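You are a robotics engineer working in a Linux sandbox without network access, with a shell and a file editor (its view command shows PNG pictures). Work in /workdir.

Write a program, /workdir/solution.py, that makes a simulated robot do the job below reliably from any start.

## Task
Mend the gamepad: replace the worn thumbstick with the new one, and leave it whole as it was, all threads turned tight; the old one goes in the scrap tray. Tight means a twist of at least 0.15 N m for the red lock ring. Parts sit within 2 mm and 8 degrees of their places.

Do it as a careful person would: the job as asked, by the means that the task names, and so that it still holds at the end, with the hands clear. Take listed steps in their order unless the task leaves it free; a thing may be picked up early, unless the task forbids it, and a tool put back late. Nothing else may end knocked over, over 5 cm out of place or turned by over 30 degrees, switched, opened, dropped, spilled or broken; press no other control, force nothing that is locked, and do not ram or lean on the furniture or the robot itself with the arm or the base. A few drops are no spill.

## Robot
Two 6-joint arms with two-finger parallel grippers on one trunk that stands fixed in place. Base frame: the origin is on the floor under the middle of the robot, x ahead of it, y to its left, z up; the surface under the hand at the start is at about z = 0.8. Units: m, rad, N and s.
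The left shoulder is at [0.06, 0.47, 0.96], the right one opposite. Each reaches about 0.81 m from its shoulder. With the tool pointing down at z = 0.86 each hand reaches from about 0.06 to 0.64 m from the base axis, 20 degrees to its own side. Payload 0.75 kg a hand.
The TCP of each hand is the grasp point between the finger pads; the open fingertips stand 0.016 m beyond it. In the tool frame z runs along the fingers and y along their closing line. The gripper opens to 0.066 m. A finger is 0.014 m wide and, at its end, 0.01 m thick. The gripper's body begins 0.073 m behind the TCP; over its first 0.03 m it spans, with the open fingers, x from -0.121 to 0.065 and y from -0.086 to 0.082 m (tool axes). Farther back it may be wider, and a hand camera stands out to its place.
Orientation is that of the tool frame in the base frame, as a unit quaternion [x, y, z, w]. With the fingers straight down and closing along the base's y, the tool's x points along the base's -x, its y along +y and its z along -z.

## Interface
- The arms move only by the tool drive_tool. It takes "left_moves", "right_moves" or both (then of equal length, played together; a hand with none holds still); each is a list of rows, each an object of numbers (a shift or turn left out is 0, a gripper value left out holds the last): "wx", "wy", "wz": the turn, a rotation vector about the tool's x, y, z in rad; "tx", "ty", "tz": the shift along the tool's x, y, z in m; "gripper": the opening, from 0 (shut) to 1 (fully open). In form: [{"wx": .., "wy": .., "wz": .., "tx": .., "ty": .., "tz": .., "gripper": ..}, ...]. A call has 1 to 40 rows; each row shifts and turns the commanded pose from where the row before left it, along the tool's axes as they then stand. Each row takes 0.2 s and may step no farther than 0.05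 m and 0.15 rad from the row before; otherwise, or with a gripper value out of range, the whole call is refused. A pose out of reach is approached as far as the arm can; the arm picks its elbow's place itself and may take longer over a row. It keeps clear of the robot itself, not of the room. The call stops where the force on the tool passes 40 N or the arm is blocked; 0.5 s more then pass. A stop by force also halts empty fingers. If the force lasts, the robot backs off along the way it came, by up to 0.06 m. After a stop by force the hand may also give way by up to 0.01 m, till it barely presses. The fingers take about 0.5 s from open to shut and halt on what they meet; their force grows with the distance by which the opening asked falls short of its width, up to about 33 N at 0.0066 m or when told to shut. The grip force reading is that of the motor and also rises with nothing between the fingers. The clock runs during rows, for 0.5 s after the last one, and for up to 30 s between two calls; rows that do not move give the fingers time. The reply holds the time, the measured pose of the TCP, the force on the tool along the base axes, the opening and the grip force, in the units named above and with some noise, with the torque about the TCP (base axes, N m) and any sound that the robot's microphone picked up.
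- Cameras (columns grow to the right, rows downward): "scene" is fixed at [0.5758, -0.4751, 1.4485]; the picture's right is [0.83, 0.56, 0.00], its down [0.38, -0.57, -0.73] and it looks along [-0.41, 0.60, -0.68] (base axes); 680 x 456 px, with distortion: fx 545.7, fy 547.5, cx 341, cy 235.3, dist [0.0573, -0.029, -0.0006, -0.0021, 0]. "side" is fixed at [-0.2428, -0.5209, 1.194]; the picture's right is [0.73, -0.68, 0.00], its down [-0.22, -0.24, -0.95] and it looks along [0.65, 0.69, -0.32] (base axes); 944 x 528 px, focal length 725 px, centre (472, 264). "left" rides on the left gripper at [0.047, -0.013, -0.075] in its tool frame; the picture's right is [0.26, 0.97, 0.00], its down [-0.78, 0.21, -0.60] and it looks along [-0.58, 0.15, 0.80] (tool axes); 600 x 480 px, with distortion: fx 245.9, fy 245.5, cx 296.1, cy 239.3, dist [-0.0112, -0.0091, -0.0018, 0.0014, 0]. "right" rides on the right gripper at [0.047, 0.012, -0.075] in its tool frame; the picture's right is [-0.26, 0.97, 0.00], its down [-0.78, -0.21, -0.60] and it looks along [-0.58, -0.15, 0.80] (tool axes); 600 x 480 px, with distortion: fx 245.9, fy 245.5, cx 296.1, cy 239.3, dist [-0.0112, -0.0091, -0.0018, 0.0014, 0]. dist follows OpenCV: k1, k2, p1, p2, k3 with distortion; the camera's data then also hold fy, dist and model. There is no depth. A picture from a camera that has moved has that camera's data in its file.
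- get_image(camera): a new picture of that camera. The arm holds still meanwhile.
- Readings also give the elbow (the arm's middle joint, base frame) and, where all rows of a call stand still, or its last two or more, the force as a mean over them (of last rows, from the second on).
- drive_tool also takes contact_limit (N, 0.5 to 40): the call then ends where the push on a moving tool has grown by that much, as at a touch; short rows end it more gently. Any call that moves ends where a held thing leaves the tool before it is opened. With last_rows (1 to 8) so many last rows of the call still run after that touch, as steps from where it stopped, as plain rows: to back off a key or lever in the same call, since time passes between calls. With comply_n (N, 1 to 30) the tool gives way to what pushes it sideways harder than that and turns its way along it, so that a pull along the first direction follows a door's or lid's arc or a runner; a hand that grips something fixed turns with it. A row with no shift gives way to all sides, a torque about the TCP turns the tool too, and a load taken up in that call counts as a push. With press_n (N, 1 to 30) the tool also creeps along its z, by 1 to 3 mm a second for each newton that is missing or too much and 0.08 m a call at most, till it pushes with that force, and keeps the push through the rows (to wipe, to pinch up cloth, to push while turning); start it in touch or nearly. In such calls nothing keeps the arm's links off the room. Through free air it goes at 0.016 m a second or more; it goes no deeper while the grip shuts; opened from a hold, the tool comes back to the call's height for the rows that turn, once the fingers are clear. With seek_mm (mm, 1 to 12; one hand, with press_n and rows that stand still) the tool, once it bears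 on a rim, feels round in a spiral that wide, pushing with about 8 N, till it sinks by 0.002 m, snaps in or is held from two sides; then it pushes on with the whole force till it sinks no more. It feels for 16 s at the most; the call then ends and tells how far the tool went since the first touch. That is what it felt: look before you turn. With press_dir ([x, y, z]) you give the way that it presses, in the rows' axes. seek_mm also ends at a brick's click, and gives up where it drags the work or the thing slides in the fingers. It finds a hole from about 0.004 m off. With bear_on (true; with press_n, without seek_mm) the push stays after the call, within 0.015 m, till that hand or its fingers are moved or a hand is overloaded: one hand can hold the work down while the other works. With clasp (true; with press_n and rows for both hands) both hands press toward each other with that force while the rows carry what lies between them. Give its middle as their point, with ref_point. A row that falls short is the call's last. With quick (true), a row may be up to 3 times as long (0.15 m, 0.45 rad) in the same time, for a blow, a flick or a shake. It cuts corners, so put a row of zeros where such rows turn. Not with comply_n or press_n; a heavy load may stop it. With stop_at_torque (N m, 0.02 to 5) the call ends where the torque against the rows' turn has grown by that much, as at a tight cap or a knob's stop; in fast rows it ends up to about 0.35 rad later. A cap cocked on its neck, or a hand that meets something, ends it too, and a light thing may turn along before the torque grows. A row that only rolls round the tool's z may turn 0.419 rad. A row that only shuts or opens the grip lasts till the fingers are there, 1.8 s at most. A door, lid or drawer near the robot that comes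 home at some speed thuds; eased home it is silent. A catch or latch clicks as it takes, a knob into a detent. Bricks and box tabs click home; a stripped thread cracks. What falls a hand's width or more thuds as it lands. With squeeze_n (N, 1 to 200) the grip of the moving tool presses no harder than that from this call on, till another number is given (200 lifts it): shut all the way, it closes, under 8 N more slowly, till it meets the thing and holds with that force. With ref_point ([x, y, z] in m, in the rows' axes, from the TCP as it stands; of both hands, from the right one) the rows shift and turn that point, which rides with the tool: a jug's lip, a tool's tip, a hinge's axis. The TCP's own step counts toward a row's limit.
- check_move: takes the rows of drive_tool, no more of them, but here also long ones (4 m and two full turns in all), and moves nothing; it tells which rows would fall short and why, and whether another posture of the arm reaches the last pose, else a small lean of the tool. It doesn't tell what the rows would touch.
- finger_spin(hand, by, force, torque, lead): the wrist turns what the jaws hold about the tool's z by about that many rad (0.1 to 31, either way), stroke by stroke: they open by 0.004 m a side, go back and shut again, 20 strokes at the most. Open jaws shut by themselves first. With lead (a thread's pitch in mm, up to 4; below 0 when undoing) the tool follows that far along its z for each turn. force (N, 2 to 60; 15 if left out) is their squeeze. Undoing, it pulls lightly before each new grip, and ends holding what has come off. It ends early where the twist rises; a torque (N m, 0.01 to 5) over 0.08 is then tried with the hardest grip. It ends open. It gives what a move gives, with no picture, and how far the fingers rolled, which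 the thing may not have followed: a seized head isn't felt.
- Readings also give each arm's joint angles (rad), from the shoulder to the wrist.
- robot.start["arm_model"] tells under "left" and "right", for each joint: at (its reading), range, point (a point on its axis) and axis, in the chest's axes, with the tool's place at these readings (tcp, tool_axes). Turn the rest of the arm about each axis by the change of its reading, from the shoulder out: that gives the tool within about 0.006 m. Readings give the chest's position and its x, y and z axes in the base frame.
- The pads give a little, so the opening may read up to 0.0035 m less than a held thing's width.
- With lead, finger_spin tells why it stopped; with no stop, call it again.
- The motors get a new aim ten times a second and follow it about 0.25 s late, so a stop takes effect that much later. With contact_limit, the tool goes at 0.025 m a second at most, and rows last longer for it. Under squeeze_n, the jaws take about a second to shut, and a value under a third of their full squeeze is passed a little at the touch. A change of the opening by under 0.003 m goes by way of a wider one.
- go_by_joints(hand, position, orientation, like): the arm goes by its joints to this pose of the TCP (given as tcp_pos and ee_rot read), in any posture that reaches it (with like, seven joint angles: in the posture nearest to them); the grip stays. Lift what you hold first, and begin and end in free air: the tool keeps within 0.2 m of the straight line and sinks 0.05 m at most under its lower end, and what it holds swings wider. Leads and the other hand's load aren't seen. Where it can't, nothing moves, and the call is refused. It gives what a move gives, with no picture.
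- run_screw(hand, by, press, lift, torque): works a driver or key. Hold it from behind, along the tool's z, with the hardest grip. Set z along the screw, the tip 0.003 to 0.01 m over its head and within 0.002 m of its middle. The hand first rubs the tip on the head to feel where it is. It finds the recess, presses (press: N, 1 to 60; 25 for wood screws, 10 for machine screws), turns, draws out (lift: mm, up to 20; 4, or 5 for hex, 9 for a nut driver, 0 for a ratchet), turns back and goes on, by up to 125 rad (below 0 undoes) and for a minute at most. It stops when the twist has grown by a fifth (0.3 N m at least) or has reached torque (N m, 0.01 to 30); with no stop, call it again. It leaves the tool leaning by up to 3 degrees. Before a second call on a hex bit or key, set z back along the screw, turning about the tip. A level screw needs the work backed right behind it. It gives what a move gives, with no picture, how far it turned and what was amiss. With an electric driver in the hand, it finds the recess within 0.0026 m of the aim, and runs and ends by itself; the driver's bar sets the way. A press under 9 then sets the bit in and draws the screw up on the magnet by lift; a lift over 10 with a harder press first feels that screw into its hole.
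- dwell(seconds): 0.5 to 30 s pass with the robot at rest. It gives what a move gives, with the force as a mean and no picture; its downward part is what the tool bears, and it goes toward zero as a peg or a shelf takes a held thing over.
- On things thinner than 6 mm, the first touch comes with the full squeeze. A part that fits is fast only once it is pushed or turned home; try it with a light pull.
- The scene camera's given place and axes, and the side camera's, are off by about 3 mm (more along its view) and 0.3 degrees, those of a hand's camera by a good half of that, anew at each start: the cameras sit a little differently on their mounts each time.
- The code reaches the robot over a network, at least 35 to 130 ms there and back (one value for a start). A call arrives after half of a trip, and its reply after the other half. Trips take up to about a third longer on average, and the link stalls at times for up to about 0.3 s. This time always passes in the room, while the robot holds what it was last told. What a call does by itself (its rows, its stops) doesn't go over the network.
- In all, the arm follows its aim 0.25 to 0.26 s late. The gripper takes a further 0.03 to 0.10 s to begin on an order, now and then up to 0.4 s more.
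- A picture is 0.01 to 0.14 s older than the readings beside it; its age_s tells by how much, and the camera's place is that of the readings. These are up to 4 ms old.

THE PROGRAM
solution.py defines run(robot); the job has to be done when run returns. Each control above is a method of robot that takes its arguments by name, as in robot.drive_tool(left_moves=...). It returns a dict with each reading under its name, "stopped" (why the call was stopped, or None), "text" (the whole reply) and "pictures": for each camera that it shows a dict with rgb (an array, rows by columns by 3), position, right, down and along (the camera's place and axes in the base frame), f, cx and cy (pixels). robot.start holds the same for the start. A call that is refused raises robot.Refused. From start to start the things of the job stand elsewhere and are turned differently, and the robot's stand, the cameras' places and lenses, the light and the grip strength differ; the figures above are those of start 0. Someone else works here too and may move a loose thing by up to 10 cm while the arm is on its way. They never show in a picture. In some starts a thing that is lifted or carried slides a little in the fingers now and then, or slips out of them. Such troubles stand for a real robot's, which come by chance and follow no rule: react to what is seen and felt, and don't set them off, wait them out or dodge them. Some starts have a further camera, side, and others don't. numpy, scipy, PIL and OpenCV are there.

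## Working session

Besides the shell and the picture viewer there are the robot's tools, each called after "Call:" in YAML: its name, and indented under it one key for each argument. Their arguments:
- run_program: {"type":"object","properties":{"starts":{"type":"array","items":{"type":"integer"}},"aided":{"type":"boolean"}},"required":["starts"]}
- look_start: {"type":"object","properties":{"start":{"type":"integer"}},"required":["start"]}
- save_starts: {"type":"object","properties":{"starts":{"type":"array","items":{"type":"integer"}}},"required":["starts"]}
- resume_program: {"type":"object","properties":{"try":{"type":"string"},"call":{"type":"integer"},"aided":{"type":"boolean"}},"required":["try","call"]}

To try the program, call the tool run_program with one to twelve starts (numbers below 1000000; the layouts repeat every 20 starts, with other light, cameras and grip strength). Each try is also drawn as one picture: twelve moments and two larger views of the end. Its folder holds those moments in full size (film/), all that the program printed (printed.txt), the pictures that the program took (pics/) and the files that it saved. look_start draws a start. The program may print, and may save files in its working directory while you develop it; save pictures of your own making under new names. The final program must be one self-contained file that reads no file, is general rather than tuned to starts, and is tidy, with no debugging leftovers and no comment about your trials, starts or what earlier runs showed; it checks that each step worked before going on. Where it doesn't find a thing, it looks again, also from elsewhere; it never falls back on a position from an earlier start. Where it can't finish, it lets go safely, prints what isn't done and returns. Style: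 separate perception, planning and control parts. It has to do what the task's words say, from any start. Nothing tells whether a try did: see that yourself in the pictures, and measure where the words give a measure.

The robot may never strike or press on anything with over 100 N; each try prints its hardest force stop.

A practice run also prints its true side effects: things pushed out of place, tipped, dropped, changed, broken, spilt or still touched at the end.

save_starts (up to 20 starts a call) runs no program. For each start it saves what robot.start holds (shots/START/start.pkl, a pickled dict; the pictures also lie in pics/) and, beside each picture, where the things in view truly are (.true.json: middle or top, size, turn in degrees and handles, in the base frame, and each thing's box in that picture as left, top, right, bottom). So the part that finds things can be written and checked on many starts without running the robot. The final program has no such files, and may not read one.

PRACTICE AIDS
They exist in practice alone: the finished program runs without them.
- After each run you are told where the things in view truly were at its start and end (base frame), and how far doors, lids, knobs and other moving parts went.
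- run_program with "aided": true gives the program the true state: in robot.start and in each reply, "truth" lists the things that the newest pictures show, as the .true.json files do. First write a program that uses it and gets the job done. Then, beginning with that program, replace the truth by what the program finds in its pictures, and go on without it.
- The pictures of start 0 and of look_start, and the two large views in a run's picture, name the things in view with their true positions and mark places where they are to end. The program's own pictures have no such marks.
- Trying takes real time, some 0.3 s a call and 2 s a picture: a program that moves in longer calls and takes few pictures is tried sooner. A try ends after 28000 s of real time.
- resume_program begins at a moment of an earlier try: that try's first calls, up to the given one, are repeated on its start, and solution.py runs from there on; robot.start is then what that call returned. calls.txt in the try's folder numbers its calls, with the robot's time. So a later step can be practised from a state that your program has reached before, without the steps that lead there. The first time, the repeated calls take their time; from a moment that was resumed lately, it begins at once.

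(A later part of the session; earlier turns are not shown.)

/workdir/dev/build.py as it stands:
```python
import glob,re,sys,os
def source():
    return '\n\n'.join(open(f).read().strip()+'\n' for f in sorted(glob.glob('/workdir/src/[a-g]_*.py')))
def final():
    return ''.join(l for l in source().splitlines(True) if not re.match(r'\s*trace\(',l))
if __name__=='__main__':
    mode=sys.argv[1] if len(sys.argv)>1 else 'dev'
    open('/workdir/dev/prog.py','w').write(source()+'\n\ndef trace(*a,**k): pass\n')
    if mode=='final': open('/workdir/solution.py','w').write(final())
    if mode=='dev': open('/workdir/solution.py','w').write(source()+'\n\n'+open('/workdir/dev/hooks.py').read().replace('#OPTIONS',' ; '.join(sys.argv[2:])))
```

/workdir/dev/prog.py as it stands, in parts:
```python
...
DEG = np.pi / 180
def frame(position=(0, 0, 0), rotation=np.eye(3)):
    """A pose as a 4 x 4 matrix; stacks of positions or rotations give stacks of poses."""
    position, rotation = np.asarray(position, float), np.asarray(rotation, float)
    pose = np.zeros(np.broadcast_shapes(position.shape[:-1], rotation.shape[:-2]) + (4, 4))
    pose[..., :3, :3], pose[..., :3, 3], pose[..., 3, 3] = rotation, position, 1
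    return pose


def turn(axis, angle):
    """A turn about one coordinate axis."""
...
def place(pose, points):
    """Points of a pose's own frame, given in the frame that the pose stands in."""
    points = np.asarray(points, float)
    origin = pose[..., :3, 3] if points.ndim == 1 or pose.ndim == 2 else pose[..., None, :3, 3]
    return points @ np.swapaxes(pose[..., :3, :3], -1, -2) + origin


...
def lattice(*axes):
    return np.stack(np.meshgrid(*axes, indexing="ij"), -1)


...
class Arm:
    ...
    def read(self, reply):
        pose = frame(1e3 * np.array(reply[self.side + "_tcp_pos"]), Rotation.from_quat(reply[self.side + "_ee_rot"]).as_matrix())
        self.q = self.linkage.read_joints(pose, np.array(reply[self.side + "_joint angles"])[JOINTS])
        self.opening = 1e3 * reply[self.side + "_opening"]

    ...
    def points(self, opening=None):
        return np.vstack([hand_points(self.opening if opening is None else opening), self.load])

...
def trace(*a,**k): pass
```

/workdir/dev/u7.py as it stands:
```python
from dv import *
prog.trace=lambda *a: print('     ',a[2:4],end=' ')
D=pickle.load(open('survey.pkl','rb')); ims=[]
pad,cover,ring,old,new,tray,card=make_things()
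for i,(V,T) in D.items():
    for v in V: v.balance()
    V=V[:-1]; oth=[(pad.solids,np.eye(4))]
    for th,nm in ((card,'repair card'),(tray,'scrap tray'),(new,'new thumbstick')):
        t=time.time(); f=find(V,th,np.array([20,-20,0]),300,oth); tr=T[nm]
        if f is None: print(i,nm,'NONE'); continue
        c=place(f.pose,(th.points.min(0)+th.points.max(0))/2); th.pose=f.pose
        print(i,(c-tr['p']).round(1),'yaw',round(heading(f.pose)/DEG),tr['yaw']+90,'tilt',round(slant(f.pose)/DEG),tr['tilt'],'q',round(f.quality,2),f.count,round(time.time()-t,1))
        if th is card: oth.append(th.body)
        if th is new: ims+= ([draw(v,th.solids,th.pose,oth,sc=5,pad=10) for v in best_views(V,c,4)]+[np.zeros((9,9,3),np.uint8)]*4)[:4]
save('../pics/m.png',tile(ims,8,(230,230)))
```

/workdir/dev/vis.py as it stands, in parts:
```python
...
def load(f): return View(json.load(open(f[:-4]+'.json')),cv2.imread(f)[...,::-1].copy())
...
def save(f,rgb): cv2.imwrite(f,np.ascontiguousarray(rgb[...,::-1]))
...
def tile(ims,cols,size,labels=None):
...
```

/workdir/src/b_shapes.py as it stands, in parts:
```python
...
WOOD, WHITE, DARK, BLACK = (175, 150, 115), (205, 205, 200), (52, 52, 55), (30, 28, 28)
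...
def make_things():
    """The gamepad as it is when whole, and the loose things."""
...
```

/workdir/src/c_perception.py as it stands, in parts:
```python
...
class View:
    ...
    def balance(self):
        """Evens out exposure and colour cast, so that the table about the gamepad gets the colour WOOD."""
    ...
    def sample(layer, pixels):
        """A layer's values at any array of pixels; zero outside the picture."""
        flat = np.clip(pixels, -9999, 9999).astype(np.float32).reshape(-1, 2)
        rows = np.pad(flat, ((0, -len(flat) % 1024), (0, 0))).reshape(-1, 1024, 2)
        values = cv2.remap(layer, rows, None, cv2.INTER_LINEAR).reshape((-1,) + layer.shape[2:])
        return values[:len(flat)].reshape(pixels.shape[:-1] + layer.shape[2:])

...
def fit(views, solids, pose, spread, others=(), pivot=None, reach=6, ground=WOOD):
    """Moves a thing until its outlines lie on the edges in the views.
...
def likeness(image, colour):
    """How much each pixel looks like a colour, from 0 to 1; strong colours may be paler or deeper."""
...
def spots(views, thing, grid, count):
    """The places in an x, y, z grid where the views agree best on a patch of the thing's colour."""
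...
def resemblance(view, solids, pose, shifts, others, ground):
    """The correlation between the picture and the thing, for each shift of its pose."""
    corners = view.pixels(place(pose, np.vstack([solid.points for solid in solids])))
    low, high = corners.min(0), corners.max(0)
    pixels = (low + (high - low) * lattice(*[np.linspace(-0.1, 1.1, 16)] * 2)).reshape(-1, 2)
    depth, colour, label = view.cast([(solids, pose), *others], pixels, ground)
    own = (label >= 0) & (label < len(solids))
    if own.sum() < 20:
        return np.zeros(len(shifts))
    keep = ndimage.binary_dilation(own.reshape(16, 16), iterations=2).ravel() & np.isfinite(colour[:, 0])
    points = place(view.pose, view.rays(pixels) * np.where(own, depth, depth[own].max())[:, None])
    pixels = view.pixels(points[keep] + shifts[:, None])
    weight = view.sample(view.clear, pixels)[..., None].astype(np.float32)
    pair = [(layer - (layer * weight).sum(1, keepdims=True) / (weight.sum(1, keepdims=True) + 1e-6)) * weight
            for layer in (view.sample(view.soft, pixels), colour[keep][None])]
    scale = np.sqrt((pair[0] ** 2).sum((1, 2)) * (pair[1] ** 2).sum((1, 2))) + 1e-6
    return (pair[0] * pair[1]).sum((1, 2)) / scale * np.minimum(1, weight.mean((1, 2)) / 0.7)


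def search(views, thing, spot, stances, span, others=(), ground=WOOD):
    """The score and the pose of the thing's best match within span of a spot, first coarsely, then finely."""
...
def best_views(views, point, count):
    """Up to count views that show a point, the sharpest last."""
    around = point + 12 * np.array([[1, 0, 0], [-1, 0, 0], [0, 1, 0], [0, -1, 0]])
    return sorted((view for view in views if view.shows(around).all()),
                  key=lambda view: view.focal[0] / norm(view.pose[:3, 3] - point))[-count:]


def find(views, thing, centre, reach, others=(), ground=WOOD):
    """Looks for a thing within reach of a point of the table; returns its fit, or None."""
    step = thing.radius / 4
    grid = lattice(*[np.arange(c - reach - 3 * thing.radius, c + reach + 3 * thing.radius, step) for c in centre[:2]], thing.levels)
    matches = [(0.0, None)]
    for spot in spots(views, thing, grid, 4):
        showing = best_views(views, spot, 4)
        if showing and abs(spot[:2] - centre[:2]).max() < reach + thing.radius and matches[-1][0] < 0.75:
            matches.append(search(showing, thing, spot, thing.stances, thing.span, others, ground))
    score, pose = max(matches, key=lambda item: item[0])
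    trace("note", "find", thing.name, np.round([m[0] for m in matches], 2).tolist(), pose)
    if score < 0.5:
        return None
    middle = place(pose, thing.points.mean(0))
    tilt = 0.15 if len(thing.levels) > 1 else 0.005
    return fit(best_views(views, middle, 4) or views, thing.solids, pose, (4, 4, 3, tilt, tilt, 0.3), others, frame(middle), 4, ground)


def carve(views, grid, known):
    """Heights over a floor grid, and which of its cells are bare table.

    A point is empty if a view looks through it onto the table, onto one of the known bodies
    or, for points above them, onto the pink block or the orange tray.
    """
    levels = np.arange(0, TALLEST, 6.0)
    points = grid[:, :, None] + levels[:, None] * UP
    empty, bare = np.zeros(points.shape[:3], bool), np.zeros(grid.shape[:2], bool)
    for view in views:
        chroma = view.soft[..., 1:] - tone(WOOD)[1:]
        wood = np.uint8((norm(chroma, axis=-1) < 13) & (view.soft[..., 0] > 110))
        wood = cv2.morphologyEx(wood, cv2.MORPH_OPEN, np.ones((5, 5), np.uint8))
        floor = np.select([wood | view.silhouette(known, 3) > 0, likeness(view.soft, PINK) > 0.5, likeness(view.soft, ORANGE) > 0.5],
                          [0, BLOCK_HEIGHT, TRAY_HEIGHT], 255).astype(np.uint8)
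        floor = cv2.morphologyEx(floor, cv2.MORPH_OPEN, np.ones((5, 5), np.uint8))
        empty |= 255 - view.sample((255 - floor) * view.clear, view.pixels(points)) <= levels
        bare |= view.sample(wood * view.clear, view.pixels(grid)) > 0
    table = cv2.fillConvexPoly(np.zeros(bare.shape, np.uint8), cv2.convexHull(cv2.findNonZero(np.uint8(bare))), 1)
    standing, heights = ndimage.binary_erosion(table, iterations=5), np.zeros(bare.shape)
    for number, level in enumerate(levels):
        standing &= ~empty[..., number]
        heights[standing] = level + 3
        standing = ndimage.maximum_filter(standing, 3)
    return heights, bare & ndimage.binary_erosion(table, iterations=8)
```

View /workdir/pics/m.png

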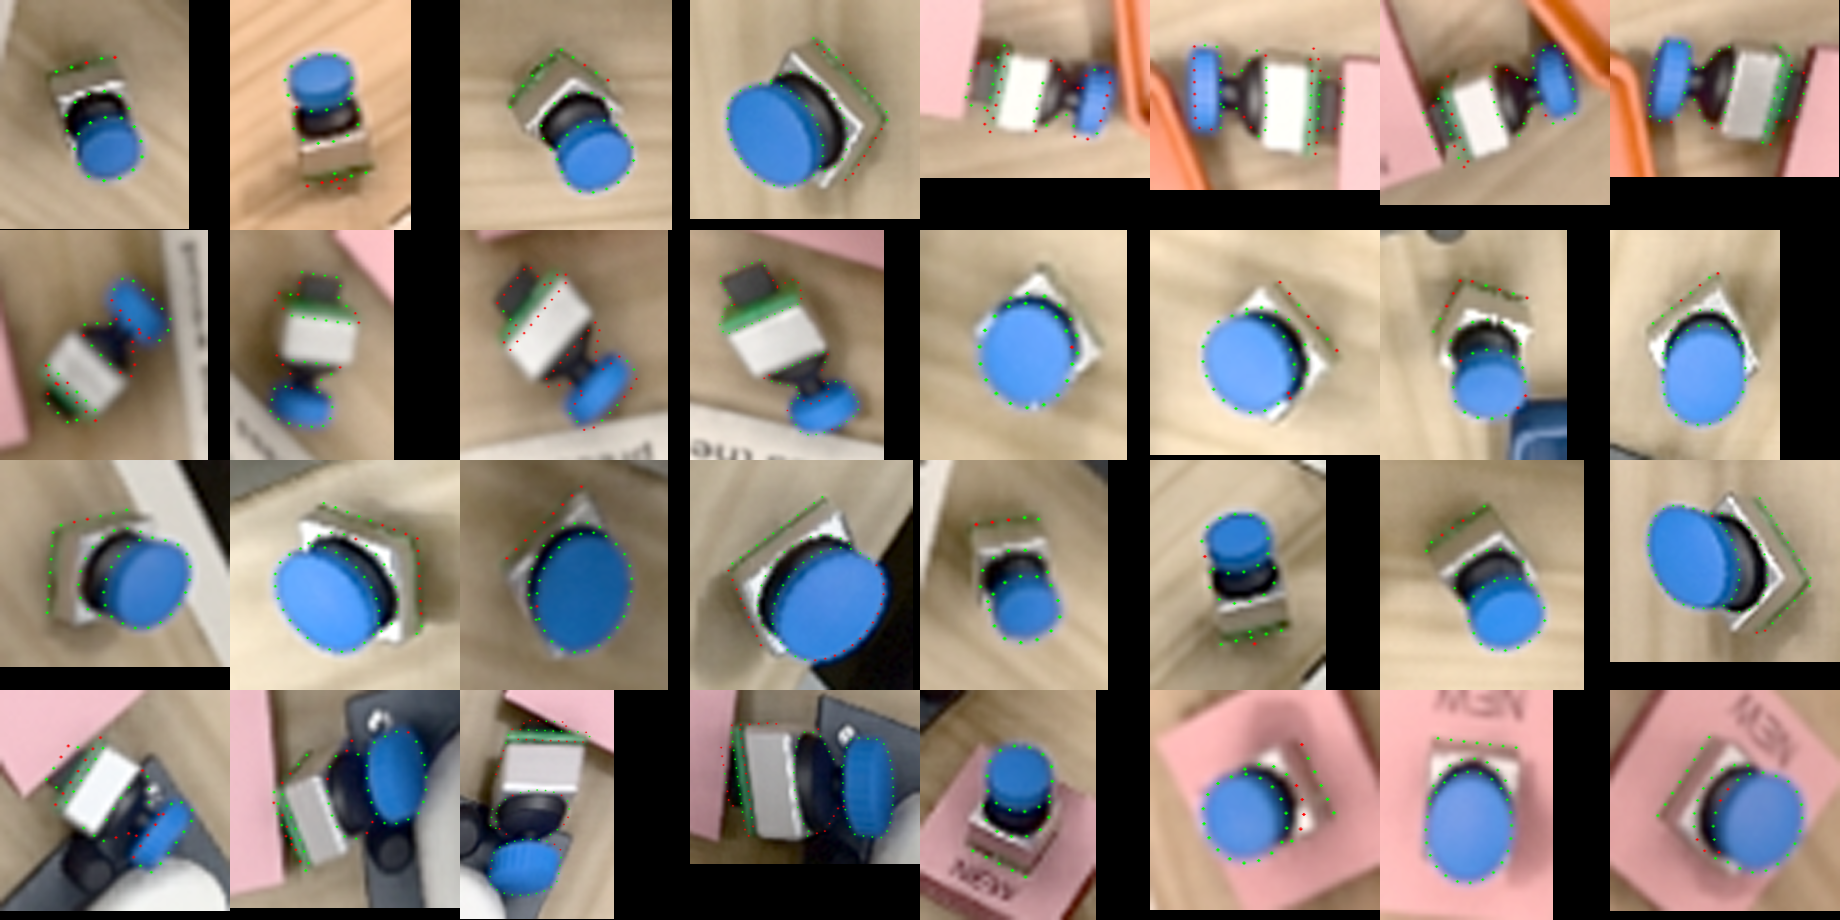

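```bash
cd /workdir; python - <<'E'
s=open('src/c_perception.py').read()
s=s.replace('''    weight = view.sample(view.clear, pixels)[..., None].astype(np.float32)
    pair = [(layer - (layer * weight).sum(1, keepdims=True) / (weight.sum(1, keepdims=True) + 1e-6)) * weight
''','''    weight = view.sample(view.clear, pixels)[..., None].astype(np.float32)
    telling = np.sqrt(colour[keep].std(0) + 1)
    pair = [(layer - (layer * weight).sum(1, keepdims=True) / (weight.sum(1, keepdims=True) + 1e-6)) * weight * telling
''')
a=s.index("    matches = [(0.0, None)]"); b=s.index('def carve(')
s=s[:a]+'''    spread = (4, 4, 3, 0.15, 0.15, 0.3) if len(thing.levels) > 1 else (6, 6, 0.3, 0.002, 0.002, 0.3)
    best, least = None, 1.1
    for spot in spots(views, thing, grid, 4):
        showing = best_views(views, spot, 4)
        if showing and abs(spot[:2] - centre[:2]).max() < reach + thing.radius and least < 1.35:
            score, pose = search(showing, thing, spot, thing.stances, thing.span, others, ground)
            found = fit(showing, thing.solids, pose, spread, others, frame(place(pose, thing.points.mean(0))), 5, ground)
            trace("note", "find", thing.name, score, found.quality, found.pose)
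            if score + found.quality > least:
                best, least = found, score + found.quality
    return best


'''+s[b:]
open('src/c_perception.py','w').write(s)
E
python dev/build.py lib; cd dev; sed -i "s/^prog.trace=.*/prog.trace=lambda *a: print('(%.2f %.2f)'%a[3:5],end=' ')/" u7.py; python u7.py
```

```text
(0.63 0.42) (0.41 0.08) (0.57 0.24) 15 repair card NONE
(0.67 0.66) 15 [ 0.7  1.5 -0.2] yaw 0 0.0 tilt 0 0 q 0.66 297 0.5
(0.72 0.87) 15 [ 0.   0.4 -1.4] yaw 57 146.0 tilt 1 0 q 0.87 161 5.0
(0.49 0.44) (0.49 0.11) 16 repair card NONE
(0.61 0.71) 16 [ 1.8 -0.2 -0.3] yaw 1 1.0 tilt 0 0 q 0.71 395 0.6
(0.38 0.28) (0.39 0.20) (0.56 0.74) (0.44 0.24) 16 [0.1 1.9 1. ] yaw -149 67.0 tilt 89 90 q 0.74 213 13.9
(0.56 0.59) (0.40 0.29) (0.56 0.05) 2 [  1.7 -21.3  -0.1] yaw -2 -2.0 tilt 0 0 q 0.59 591 4.1
(0.61 0.69) 2 [ 1.4  1.2 -0.2] yaw 0 0.0 tilt 0 0 q 0.69 325 0.6
(0.58 0.73) (0.38 0.28) (0.48 0.29) (0.47 0.22) 2 [ 0.8 -0.1 -0.6] yaw -7 214.0 tilt 88 90 q 0.73 229 13.3
(0.63 0.82) 9 [ 1.8  0.7 -0.1] yaw 5 4.0 tilt 1 0 q 0.82 608 1.2
(0.65 0.60) 9 [ 2.5 -0.8 -0.3] yaw 0 0.0 tilt 0 0 q 0.6 329 0.4
(0.74 0.86) 9 [-0.2 -0.3 -1.1] yaw 54 144.0 tilt 1 0 q 0.86 140 4.6
(0.63 0.70) (0.46 0.19) (0.50 0.10) 1 [1.5 0.7 1.1] yaw 6 6.0 tilt 0 0 q 0.7 589 3.9
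(0.64 0.68) 1 [-1.5  1.8 -0.3] yaw 0 0.0 tilt 0 0 q 0.68 322 0.7
(0.66 0.79) 1 [-0.  -0.1 -1.4] yaw 55 -35.0 tilt 0 0 q 0.79 221 4.9
(0.51 0.17) (0.46 0.29) (0.34 0.07) 17 repair card NONE
(0.64 0.65) 17 [ 2.  -0.6 -0.3] yaw 0 0.0 tilt 0 0 q 0.65 319 0.6
(0.72 0.92) 17 [-0.   0.1 -1.4] yaw 48 137.0 tilt 1 0 q 0.92 154 6.0
(0.46 0.11) (0.33 0.06) (0.47 0.06) 19 repair card NONE
(0.66 0.71) 19 [ 1.9  1.5 -0.4] yaw 0 0.0 tilt 0 0 q 0.71 326 0.6
(0.70 0.69) 19 [ 0.2 -0.3  1.3] yaw 101 -77.0 tilt 54 56 q 0.69 285 5.1
(0.49 0.13) (0.41 0.11) 8 repair card NONE
(0.67 0.61) 8 [ 2.3  0.7 -0.5] yaw 0 0.0 tilt 0 0 q 0.61 348 0.5
(0.75 0.93) 8 [ 0.1 -0.3 -1.7] yaw 10 10.0 tilt 0 0 q 0.93 156 6.2
```

```bash
cd /workdir/dev; cat > u8.py <<'E'
from dv import *
D=pickle.load(open('survey.pkl','rb')); ims=[]
pad,cover,ring,old,new,tray,card=make_things()
def tp(t,z=0): return frame([*t['p'][:2],z])@turn(Z,(t['yaw']+90)*DEG)
for i,(V,T) in D.items():
    for v in V: v.balance()
    V=V[:-1]; oth=[(pad.solids,np.eye(4))]; P=tp(T['repair card']); th=card
    grid=lattice(np.arange(-300,350,12.),np.arange(-400,400,12.),[50.]); sp=spots(V,card,grid,3)
    print(i,(sp-place(P,card.mark))[:,:2].round().tolist(),[round(float(resemblance(v,card.solids,P,np.zeros((1,3)),oth,WOOD)[0]),2) for v in V],[V.index(v) for v in best_views(V,sp[0],4)])
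    v=V[-1]; ims.append(np.dstack([np.uint8(likeness(v.soft,WHITE)*255)]*3)); v=V[8];ims.append(np.dstack([np.uint8(likeness(v.soft,WHITE)*255)]*3))
save('../pics/m.png',tile(ims,4,(400,300)))
E
python u8.py
```

```text
15 [[-2.0, -24.0], [274.0, 588.0], [-146.0, -180.0]] [0.66, 0.34, 0.63, 0.0, 0.0, 0.65, 0.4, 0.65, 0.66, 0.51, 0.68] [10, 5, 7, 8]
16 [[-203.0, 398.0], [13.0, -58.0], [-203.0, 542.0]] [0.0, 0.28, 0.0, 0.33, 0.0, 0.63, 0.4, 0.67, 0.39, 0.38, 0.66] [4]
2 [[4.0, -23.0], [232.0, 601.0], [-128.0, -143.0]] [0.28, 0.47, 0.0, 0.05, 0.0, 0.66, 0.41, 0.72, 0.68, 0.6, 0.56] [7, 8, 5, 6]
9 [[5.0, 9.0], [257.0, 597.0], [-187.0, 573.0]] [0.21, 0.27, 0.0, 0.22, 0.0, 0.67, 0.61, 0.74, 0.68, 0.61, 0.61] [9, 5, 8, 6]
1 [[236.0, 598.0], [8.0, -26.0], [-148.0, -146.0]] [0.73, 0.29, 0.0, 0.07, 0.0, 0.7, 0.59, 0.72, 0.66, 0.52, 0.64] [8]
17 [[-4.0, 36.0], [272.0, 576.0], [-136.0, -132.0]] [0.12, 0.42, 0.64, 0.05, 0.0, 0.72, 0.39, 0.72, 0.68, 0.67, 0.66] [5, 9, 8, 6]
19 [[188.0, 613.0], [8.0, 25.0], [-136.0, -131.0]] [0.03, 0.39, 0.0, 0.0, 0.0, 0.68, 0.35, 0.69, 0.62, 0.58, 0.46] [8, 10, 2]
8 [[-4.0, 33.0], [212.0, 597.0], [-124.0, -135.0]] [0.19, 0.32, 0.0, 0.37, 0.05, 0.64, 0.25, 0.74, 0.74, 0.67, 0.59] [9, 8, 5, 6]
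```

```bash
cd /workdir; ls; ls dev src; wc -l src/*.py; cat src/a_geometry.py src/b_shapes.py
```

```text
dev
pics
runs
shots
solution.py
src
start0
dev:
__pycache__
ba.py
build.py
cam.py
ctl0.py
ctl1.py
dv.py
fingermodel.py
hooks.py
inner.pkl
kin.py
models.py
mont.py
padba.pkl
padmodel.py
plan0.py
prog.py
survey.pkl
t1.py
t10.py
t11.py
t12.py
t13.py
t14.py
t15.py
t2.py
t3.py
t4.py
t5.py
t6.py
t7.py
t8.py
t9.py
u1.py
u2.py
u3.py
u4.py
u5.py
u6.py
u7.py
u8.py
vis.py
vis_old.py

src:
a_geometry.py
b_shapes.py
c_perception.py
d_planning.py
e_control.py
f_job.py
   97 src/a_geometry.py
  168 src/b_shapes.py
  292 src/c_perception.py
  176 src/d_planning.py
  184 src/e_control.py
   71 src/f_job.py
  988 total
"""Replaces the worn thumbstick of a gamepad.

The file has five parts: geometry, the shapes of the things, perception, planning and
control, followed by the job itself. Lengths are in mm and angles in rad. The world frame
lies on the table under the middle of the gamepad's cover, with y toward the thumbstick.
"""
from collections import namedtuple
from itertools import product

import cv2
import numpy as np
from numpy.linalg import inv, norm
from scipy import ndimage
from scipy.optimize import least_squares
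from scipy.spatial import ConvexHull, cKDTree
from scipy.spatial.transform import Rotation


class Trouble(Exception):
    """A step did not go as planned; the text says what was seen or felt."""


# ======================================================================================
# Geometry
# ======================================================================================

X, Y, Z = 0, 1, 2
UP = np.array([0.0, 0.0, 1.0])
DEG = np.pi / 180


def frame(position=(0, 0, 0), rotation=np.eye(3)):
    """A pose as a 4 x 4 matrix; stacks of positions or rotations give stacks of poses."""
    position, rotation = np.asarray(position, float), np.asarray(rotation, float)
    pose = np.zeros(np.broadcast_shapes(position.shape[:-1], rotation.shape[:-2]) + (4, 4))
    pose[..., :3, :3], pose[..., :3, 3], pose[..., 3, 3] = rotation, position, 1
    return pose


def turn(axis, angle):
    """A turn about one coordinate axis."""
    pose = frame(np.zeros(np.shape(angle) + (3,)))
    i, j = (axis + 1) % 3, (axis + 2) % 3
    pose[..., i, i] = pose[..., j, j] = np.cos(angle)
    pose[..., j, i], pose[..., i, j] = np.sin(angle), -np.sin(angle)
    return pose


def twist(step):
    """The pose given by a shift and a rotation vector."""
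    return frame(step[:3], Rotation.from_rotvec(step[3:6]).as_matrix())


def untwist(pose):
    return np.r_[pose[:3, 3], Rotation.from_matrix(pose[:3, :3]).as_rotvec()]


def from_axes(position_m, axes):
    """A pose from a position in metres and three rounded axes."""
    return frame(1e3 * np.array(position_m), Rotation.from_matrix(np.transpose(axes)).as_matrix())


def place(pose, points):
    """Points of a pose's own frame, given in the frame that the pose stands in."""
    points = np.asarray(points, float)
    origin = pose[..., :3, 3] if points.ndim == 1 or pose.ndim == 2 else pose[..., None, :3, 3]
    return points @ np.swapaxes(pose[..., :3, :3], -1, -2) + origin


def raised(pose, height):
    return frame(height * UP) @ pose


def backed(pose, distance):
    """A tool pose drawn back along its fingers."""
    return pose @ frame(-distance * UP)


def heading(pose):
    return np.arctan2(pose[..., 1, 0], pose[..., 0, 0])


def slant(pose):
    """The angle between a pose's z and straight up."""
    return np.arccos(np.clip(pose[..., 2, 2], -1, 1))


def wrapped(angle, period=2 * np.pi):
    return (angle + period / 2) % period - period / 2


def lattice(*axes):
    return np.stack(np.meshgrid(*axes, indexing="ij"), -1)


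def circle(count):
    return np.arange(count) * 2 * np.pi / count
# ======================================================================================
# Shapes of the things
# ======================================================================================

WOOD, WHITE, DARK, BLACK = (175, 150, 115), (205, 205, 200), (52, 52, 55), (30, 28, 28)
RED, ORANGE, PINK = (190, 35, 30), (215, 90, 45), (220, 145, 150)
GREEN, BLUE, GREY, METAL = (25, 110, 60), (30, 90, 175), (135, 130, 120), (165, 155, 135)
UNKNOWN = (np.nan,) * 3

PAD_TOP = 31.1            # the shell, on which the cover sits
WELL = (0.0, 26.0)        # the axis of the thumbstick's well
WELL_RIM = 35.85
STICK_SEAT, RING_SEAT = 16.0, 31.4
STICK_HEIGHT, RING_HEIGHT, COVER_HEIGHT = 40.0, 8.2, 10.9
RING_RADIUS, COVER_RADIUS, CAP_RADIUS = 22.3, 25.84, 9.42
THREAD_PITCH = 1.5
SHEET = 2.0               # the top plates of the ring and the cover
BLOCK_HEIGHT, TRAY_HEIGHT, TRAY_FLOOR = 12.0, 22.0, 4.0


def tone(rgb):
    """Brightness and two colour differences that change little with the shading."""
    rgb = np.asarray(rgb, np.float32)
    mean = rgb.mean(-1)
    gain = 170 / (mean + 40)
    return np.stack([1.7 * mean, gain * (rgb[..., 0] - rgb[..., 1]), gain * (rgb[..., 1] - rgb[..., 2])], -1)


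def loft(centres, profile, count=32):
    """Circles of (radius, height) about (x, y) centres; a third number widens a centre's circles."""
    angles = circle(count) + np.pi / count
    rays = np.c_[np.cos(angles), np.sin(angles)] / np.cos(np.pi / count) ** (2 / 3)
    return np.vstack([np.c_[centre[:2] + rays * (radius + sum(centre[2:])), np.full(count, height)]
                      for radius, height in profile for centre in centres])


def box(xs, ys, zs):
    return lattice(xs, ys, zs).reshape(-1, 3).astype(float)


class Solid:
    """A convex piece of a thing. Its weight is how far its outline is trusted in a picture."""

    def __init__(self, points, colour, weight=1.0, holes=()):
        self.points, self.colour, self.weight, self.holes = points, tone(colour), weight, holes
        self.faces = np.unique(ConvexHull(points).equations.round(5), axis=0)
        self.sheet = points[:, 2].max() - np.array([0, SHEET])
        self.loops = [(points, 1)] + [(loft([(x, y)], [(radius, z)], 48), -1)
                                      for x, y, radius in holes for z in self.sheet]

    def depth(self, eye, rays):
        """How far along each ray the solid is met; infinite for a miss."""
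        gap, speed = -(self.faces[:, :3] @ eye + self.faces[:, 3]), rays @ self.faces[:, :3].T
        with np.errstate(divide="ignore", invalid="ignore"):
            enter = np.where(speed < 0, gap / speed, 0).max(1)
            met = enter < np.where(speed > 0, gap / speed, np.inf).min(1)
            for x, y, radius in self.holes:
                off = [norm(eye[:2] + rays[:, :2] * (z - eye[2]) / rays[:, 2:] - (x, y), axis=1) for z in self.sheet]
                met &= np.maximum(*off) > radius
        return np.where(met, enter, np.inf)


def shell_solids():
    """The gamepad's white body with its keys and its trackball."""
    def half(centres, radius):
        edge = [(radius - 5.71 * (1 - np.cos(a)), PAD_TOP - 5.71 * (1 - np.sin(a))) for a in np.linspace(0, np.pi / 2, 5)]
        return [Solid(loft(centres, [(radius, 18.82)] + edge, 36), WHITE, 0.5),
                Solid(loft(centres, [(radius - 4, 5), (radius - 0.2, 10), (radius - 0.2, 18.82)], 24), DARK, 0)]

    solids = half(list(product((1.46, 22.36), (-48.05, 48.05))), 32.44)
    for side in (1, -1):
        solids += half([(-29.84, 62.9 * side), (0, 53.66 * side, 7.7)], 19.81)
        solids.append(Solid(box((38.73, 43.15), (8.74 * side, 17.2 * side), (PAD_TOP, 31.76)), DARK))
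    for a, b in ((11.22, 3.53), (3.53, 11.22)):
        solids.append(Solid(box((30.95 - a, 30.95 + a), (56.93 - b, 56.93 + b), (PAD_TOP, 33.15)), DARK))
    for angle, colour in zip(-circle(4), ((95, 45, 140), (190, 115, 70), (115, 125, 135), (190, 175, 130))):
        centre = (30.94 + 9.97 * np.cos(angle), -56.86 + 9.97 * np.sin(angle))
        solids.append(Solid(loft([centre], [(4.59, PAD_TOP), (4.59, 33.15), (4.0, 33.75)], 16), colour))
    ball = [(13.94 * np.cos(a), 33 + 13.94 * np.sin(a)) for a in np.linspace(0.1, 1.5, 8)]
    return solids + [Solid(loft([(0, -26)], ball, 24), WHITE, 0.3)]


def inner_solids():
    """What the cover hides: the threaded wall of the well, its floor and the trackball's retainer."""
    return [Solid(loft([WELL], [(18.0, PAD_TOP), (18.0, WELL_RIM)], 40), (70, 68, 70), 2),
            Solid(loft([WELL], [(15.6, WELL_RIM), (15.6, WELL_RIM + 0.02)], 40), (15, 80, 45)),
            Solid(loft([(0, -26)], [(22.9, PAD_TOP), (22.9, 32.7)], 40), DARK)]


def fixture_solids():
    """The plate and the pegs between which the gamepad lies loose."""
    pegs = [(-25.9, 89.1), (-25.9, -89.1), (22, 87.1), (22, -87.1), (-37.4, 0), (61.3, 16), (61.3, -16)]
    return [Solid(box((-59.75, 67.8), (-95.7, 95.7), (0, 4)), (70, 75, 85))] + \
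        [Solid(loft([peg], [(5.9, 5), (5.9, 18)], 16), BLACK, 0.3) for peg in pegs]


def cover_solids(foot=0.0):
    body = loft([(0, 25.91), (0, -25.91)], [(COVER_RADIUS, foot), (COVER_RADIUS, foot + COVER_HEIGHT)], 48)
    return [Solid(body, DARK, holes=[(0, 26, 12.8), (0, -26, 12.8)])]


def ring_solids():
    return [Solid(loft([(0, 0)], [(RING_RADIUS, 0), (RING_RADIUS, RING_HEIGHT)], 48), RED, holes=[(0, 0, 10.5)])]


def stick_solids(cap_colour):
    """From the foot up: plug (long along y), board, body, dome, stem and cap."""
    return [Solid(box((-1.89, 1.89), (-5.64, 5.64), (0, 7.5)), BLACK),
            Solid(box((-10.35, 10.35), (-10.35, 10.35), (7.5, 9.6)), GREEN),
            Solid(box((-10, 10), (-10, 10), (9.6, 21.4)), METAL, 0.5),
            Solid(loft([(0, 0)], [(9.76, 21.4), (9.76, 23.5), (3.6, 28.6)], 24), BLACK, 0.7),
            Solid(loft([(0, 0)], [(3.8, 28.6), (3.8, 33.3)], 12), BLACK, 0.5),
            Solid(loft([(0, 0)], [(CAP_RADIUS, 33.3), (CAP_RADIUS, 39.4), (8.7, STICK_HEIGHT)]), cap_colour)]


def tray_solids():
    return [Solid(loft(list(product((-28, 28), (-30.5, 30.5))), [(9, 0), (9, TRAY_HEIGHT)], 16), ORANGE)]


def card_solids():
    """The repair card: a board that leans back over its foot, and the props behind it."""
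    board = np.vstack([box((-49, -47), (-90, 90), (0,)), box((8, 10), (-90, 90), (101,))])
    props = np.vstack([box((-45, 49), (-65, 65), (0,)), box((0,), (-65, 65), (80,))])
    return [Solid(board, WHITE), Solid(box((-49, 49), (-90, 90), (0, 1.5)), WHITE), Solid(props, WHITE, 0)]


def finger_solids(side):
    """One finger in the tool frame with its pad at y = 0: the blade, and the root behind it."""
    blade = np.array([[8.44, 0.09, 16.21], [-1.29, -0.06, 15.81], [8.44, 1.75, 16.21], [-1.29, 1.6, 15.81],
                      [-23.02, 5.87, -45], [18.5, 1.7, -28], [17.27, 21.1, -28], [-13, 22, -28], [-23.02, 22, -45]])
    root = np.vstack([loft([(24, -45)], [(9, 0), (9, 23)], 12)[:, [0, 2, 1]], box((-27, 26), (-1, 25), (-75, -52)),
                      [[19.5, -0.5, -25], [18.3, 24, -25], [-17, -0.5, -28]]])
    return [Solid(blade * (1, side, 1), (25, 20, 15)), Solid(root * (1, side, 1), UNKNOWN, 0)]


class Thing:
    """A thing's shape, how to look for it, and where it was last seen.

    It is spotted by a patch of its colour and radius about the point mark, which may lie at any of
    the levels. Stances are the ways in which it may be turned, span how far off the spot may be.
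    """

    def __init__(self, name, solids, mark, colour, radius, levels, stances, span):
        self.name, self.solids, self.mark, self.colour = name, solids, np.array(mark, float), colour
        self.radius, self.levels, self.stances, self.span = radius, levels, stances, span
        self.points = np.vstack([solid.points for solid in solids])
        self.pose = None

    @property
    def body(self):
        return self.solids, self.pose


def make_stick(name, cap_colour, mark, colour):
    upright = turn(Z, circle(24)[:6])
    tipped = [turn(Z, way) @ turn(Y, tilt * DEG) for tilt in (25, 50, 70, 90) for way in circle(18)]
    return Thing(name, stick_solids(cap_colour), mark, colour, 10, np.arange(9.0, 64, 6), [*upright, *tipped], (8, 8, 8))


def make_things():
    """The gamepad as it is when whole, and the loose things."""
    whole = shell_solids() + cover_solids(PAD_TOP) + fixture_solids()[:1]
    return (Thing("gamepad", whole, (0, 0, 0), WHITE, 60, [0], turn(Z, circle(18)), (200, 330, 0)),
            Thing("cover", cover_solids(), (0, 0, COVER_HEIGHT), DARK, 26, [11, 15, 42], turn(Z, circle(24)[:12]), (32, 32, 0)),
            Thing("lock ring", ring_solids(), (0, 0, RING_HEIGHT), RED, 22, [8, 12, 20, 40], [np.eye(4)], (12, 12, 4)),
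            make_stick("worn thumbstick", GREY, (0, 0, 9), GREEN), make_stick("new thumbstick", BLUE, (0, 0, 37), BLUE),
            Thing("scrap tray", tray_solids(), (0, 0, 12), ORANGE, 38, [12], turn(Z, circle(24)[:12]), (16, 16, 0)),
            Thing("repair card", card_solids(), (-15, 0, 50), WHITE, 50, [50], turn(Z, circle(24)), (56, 56, 0)))
```

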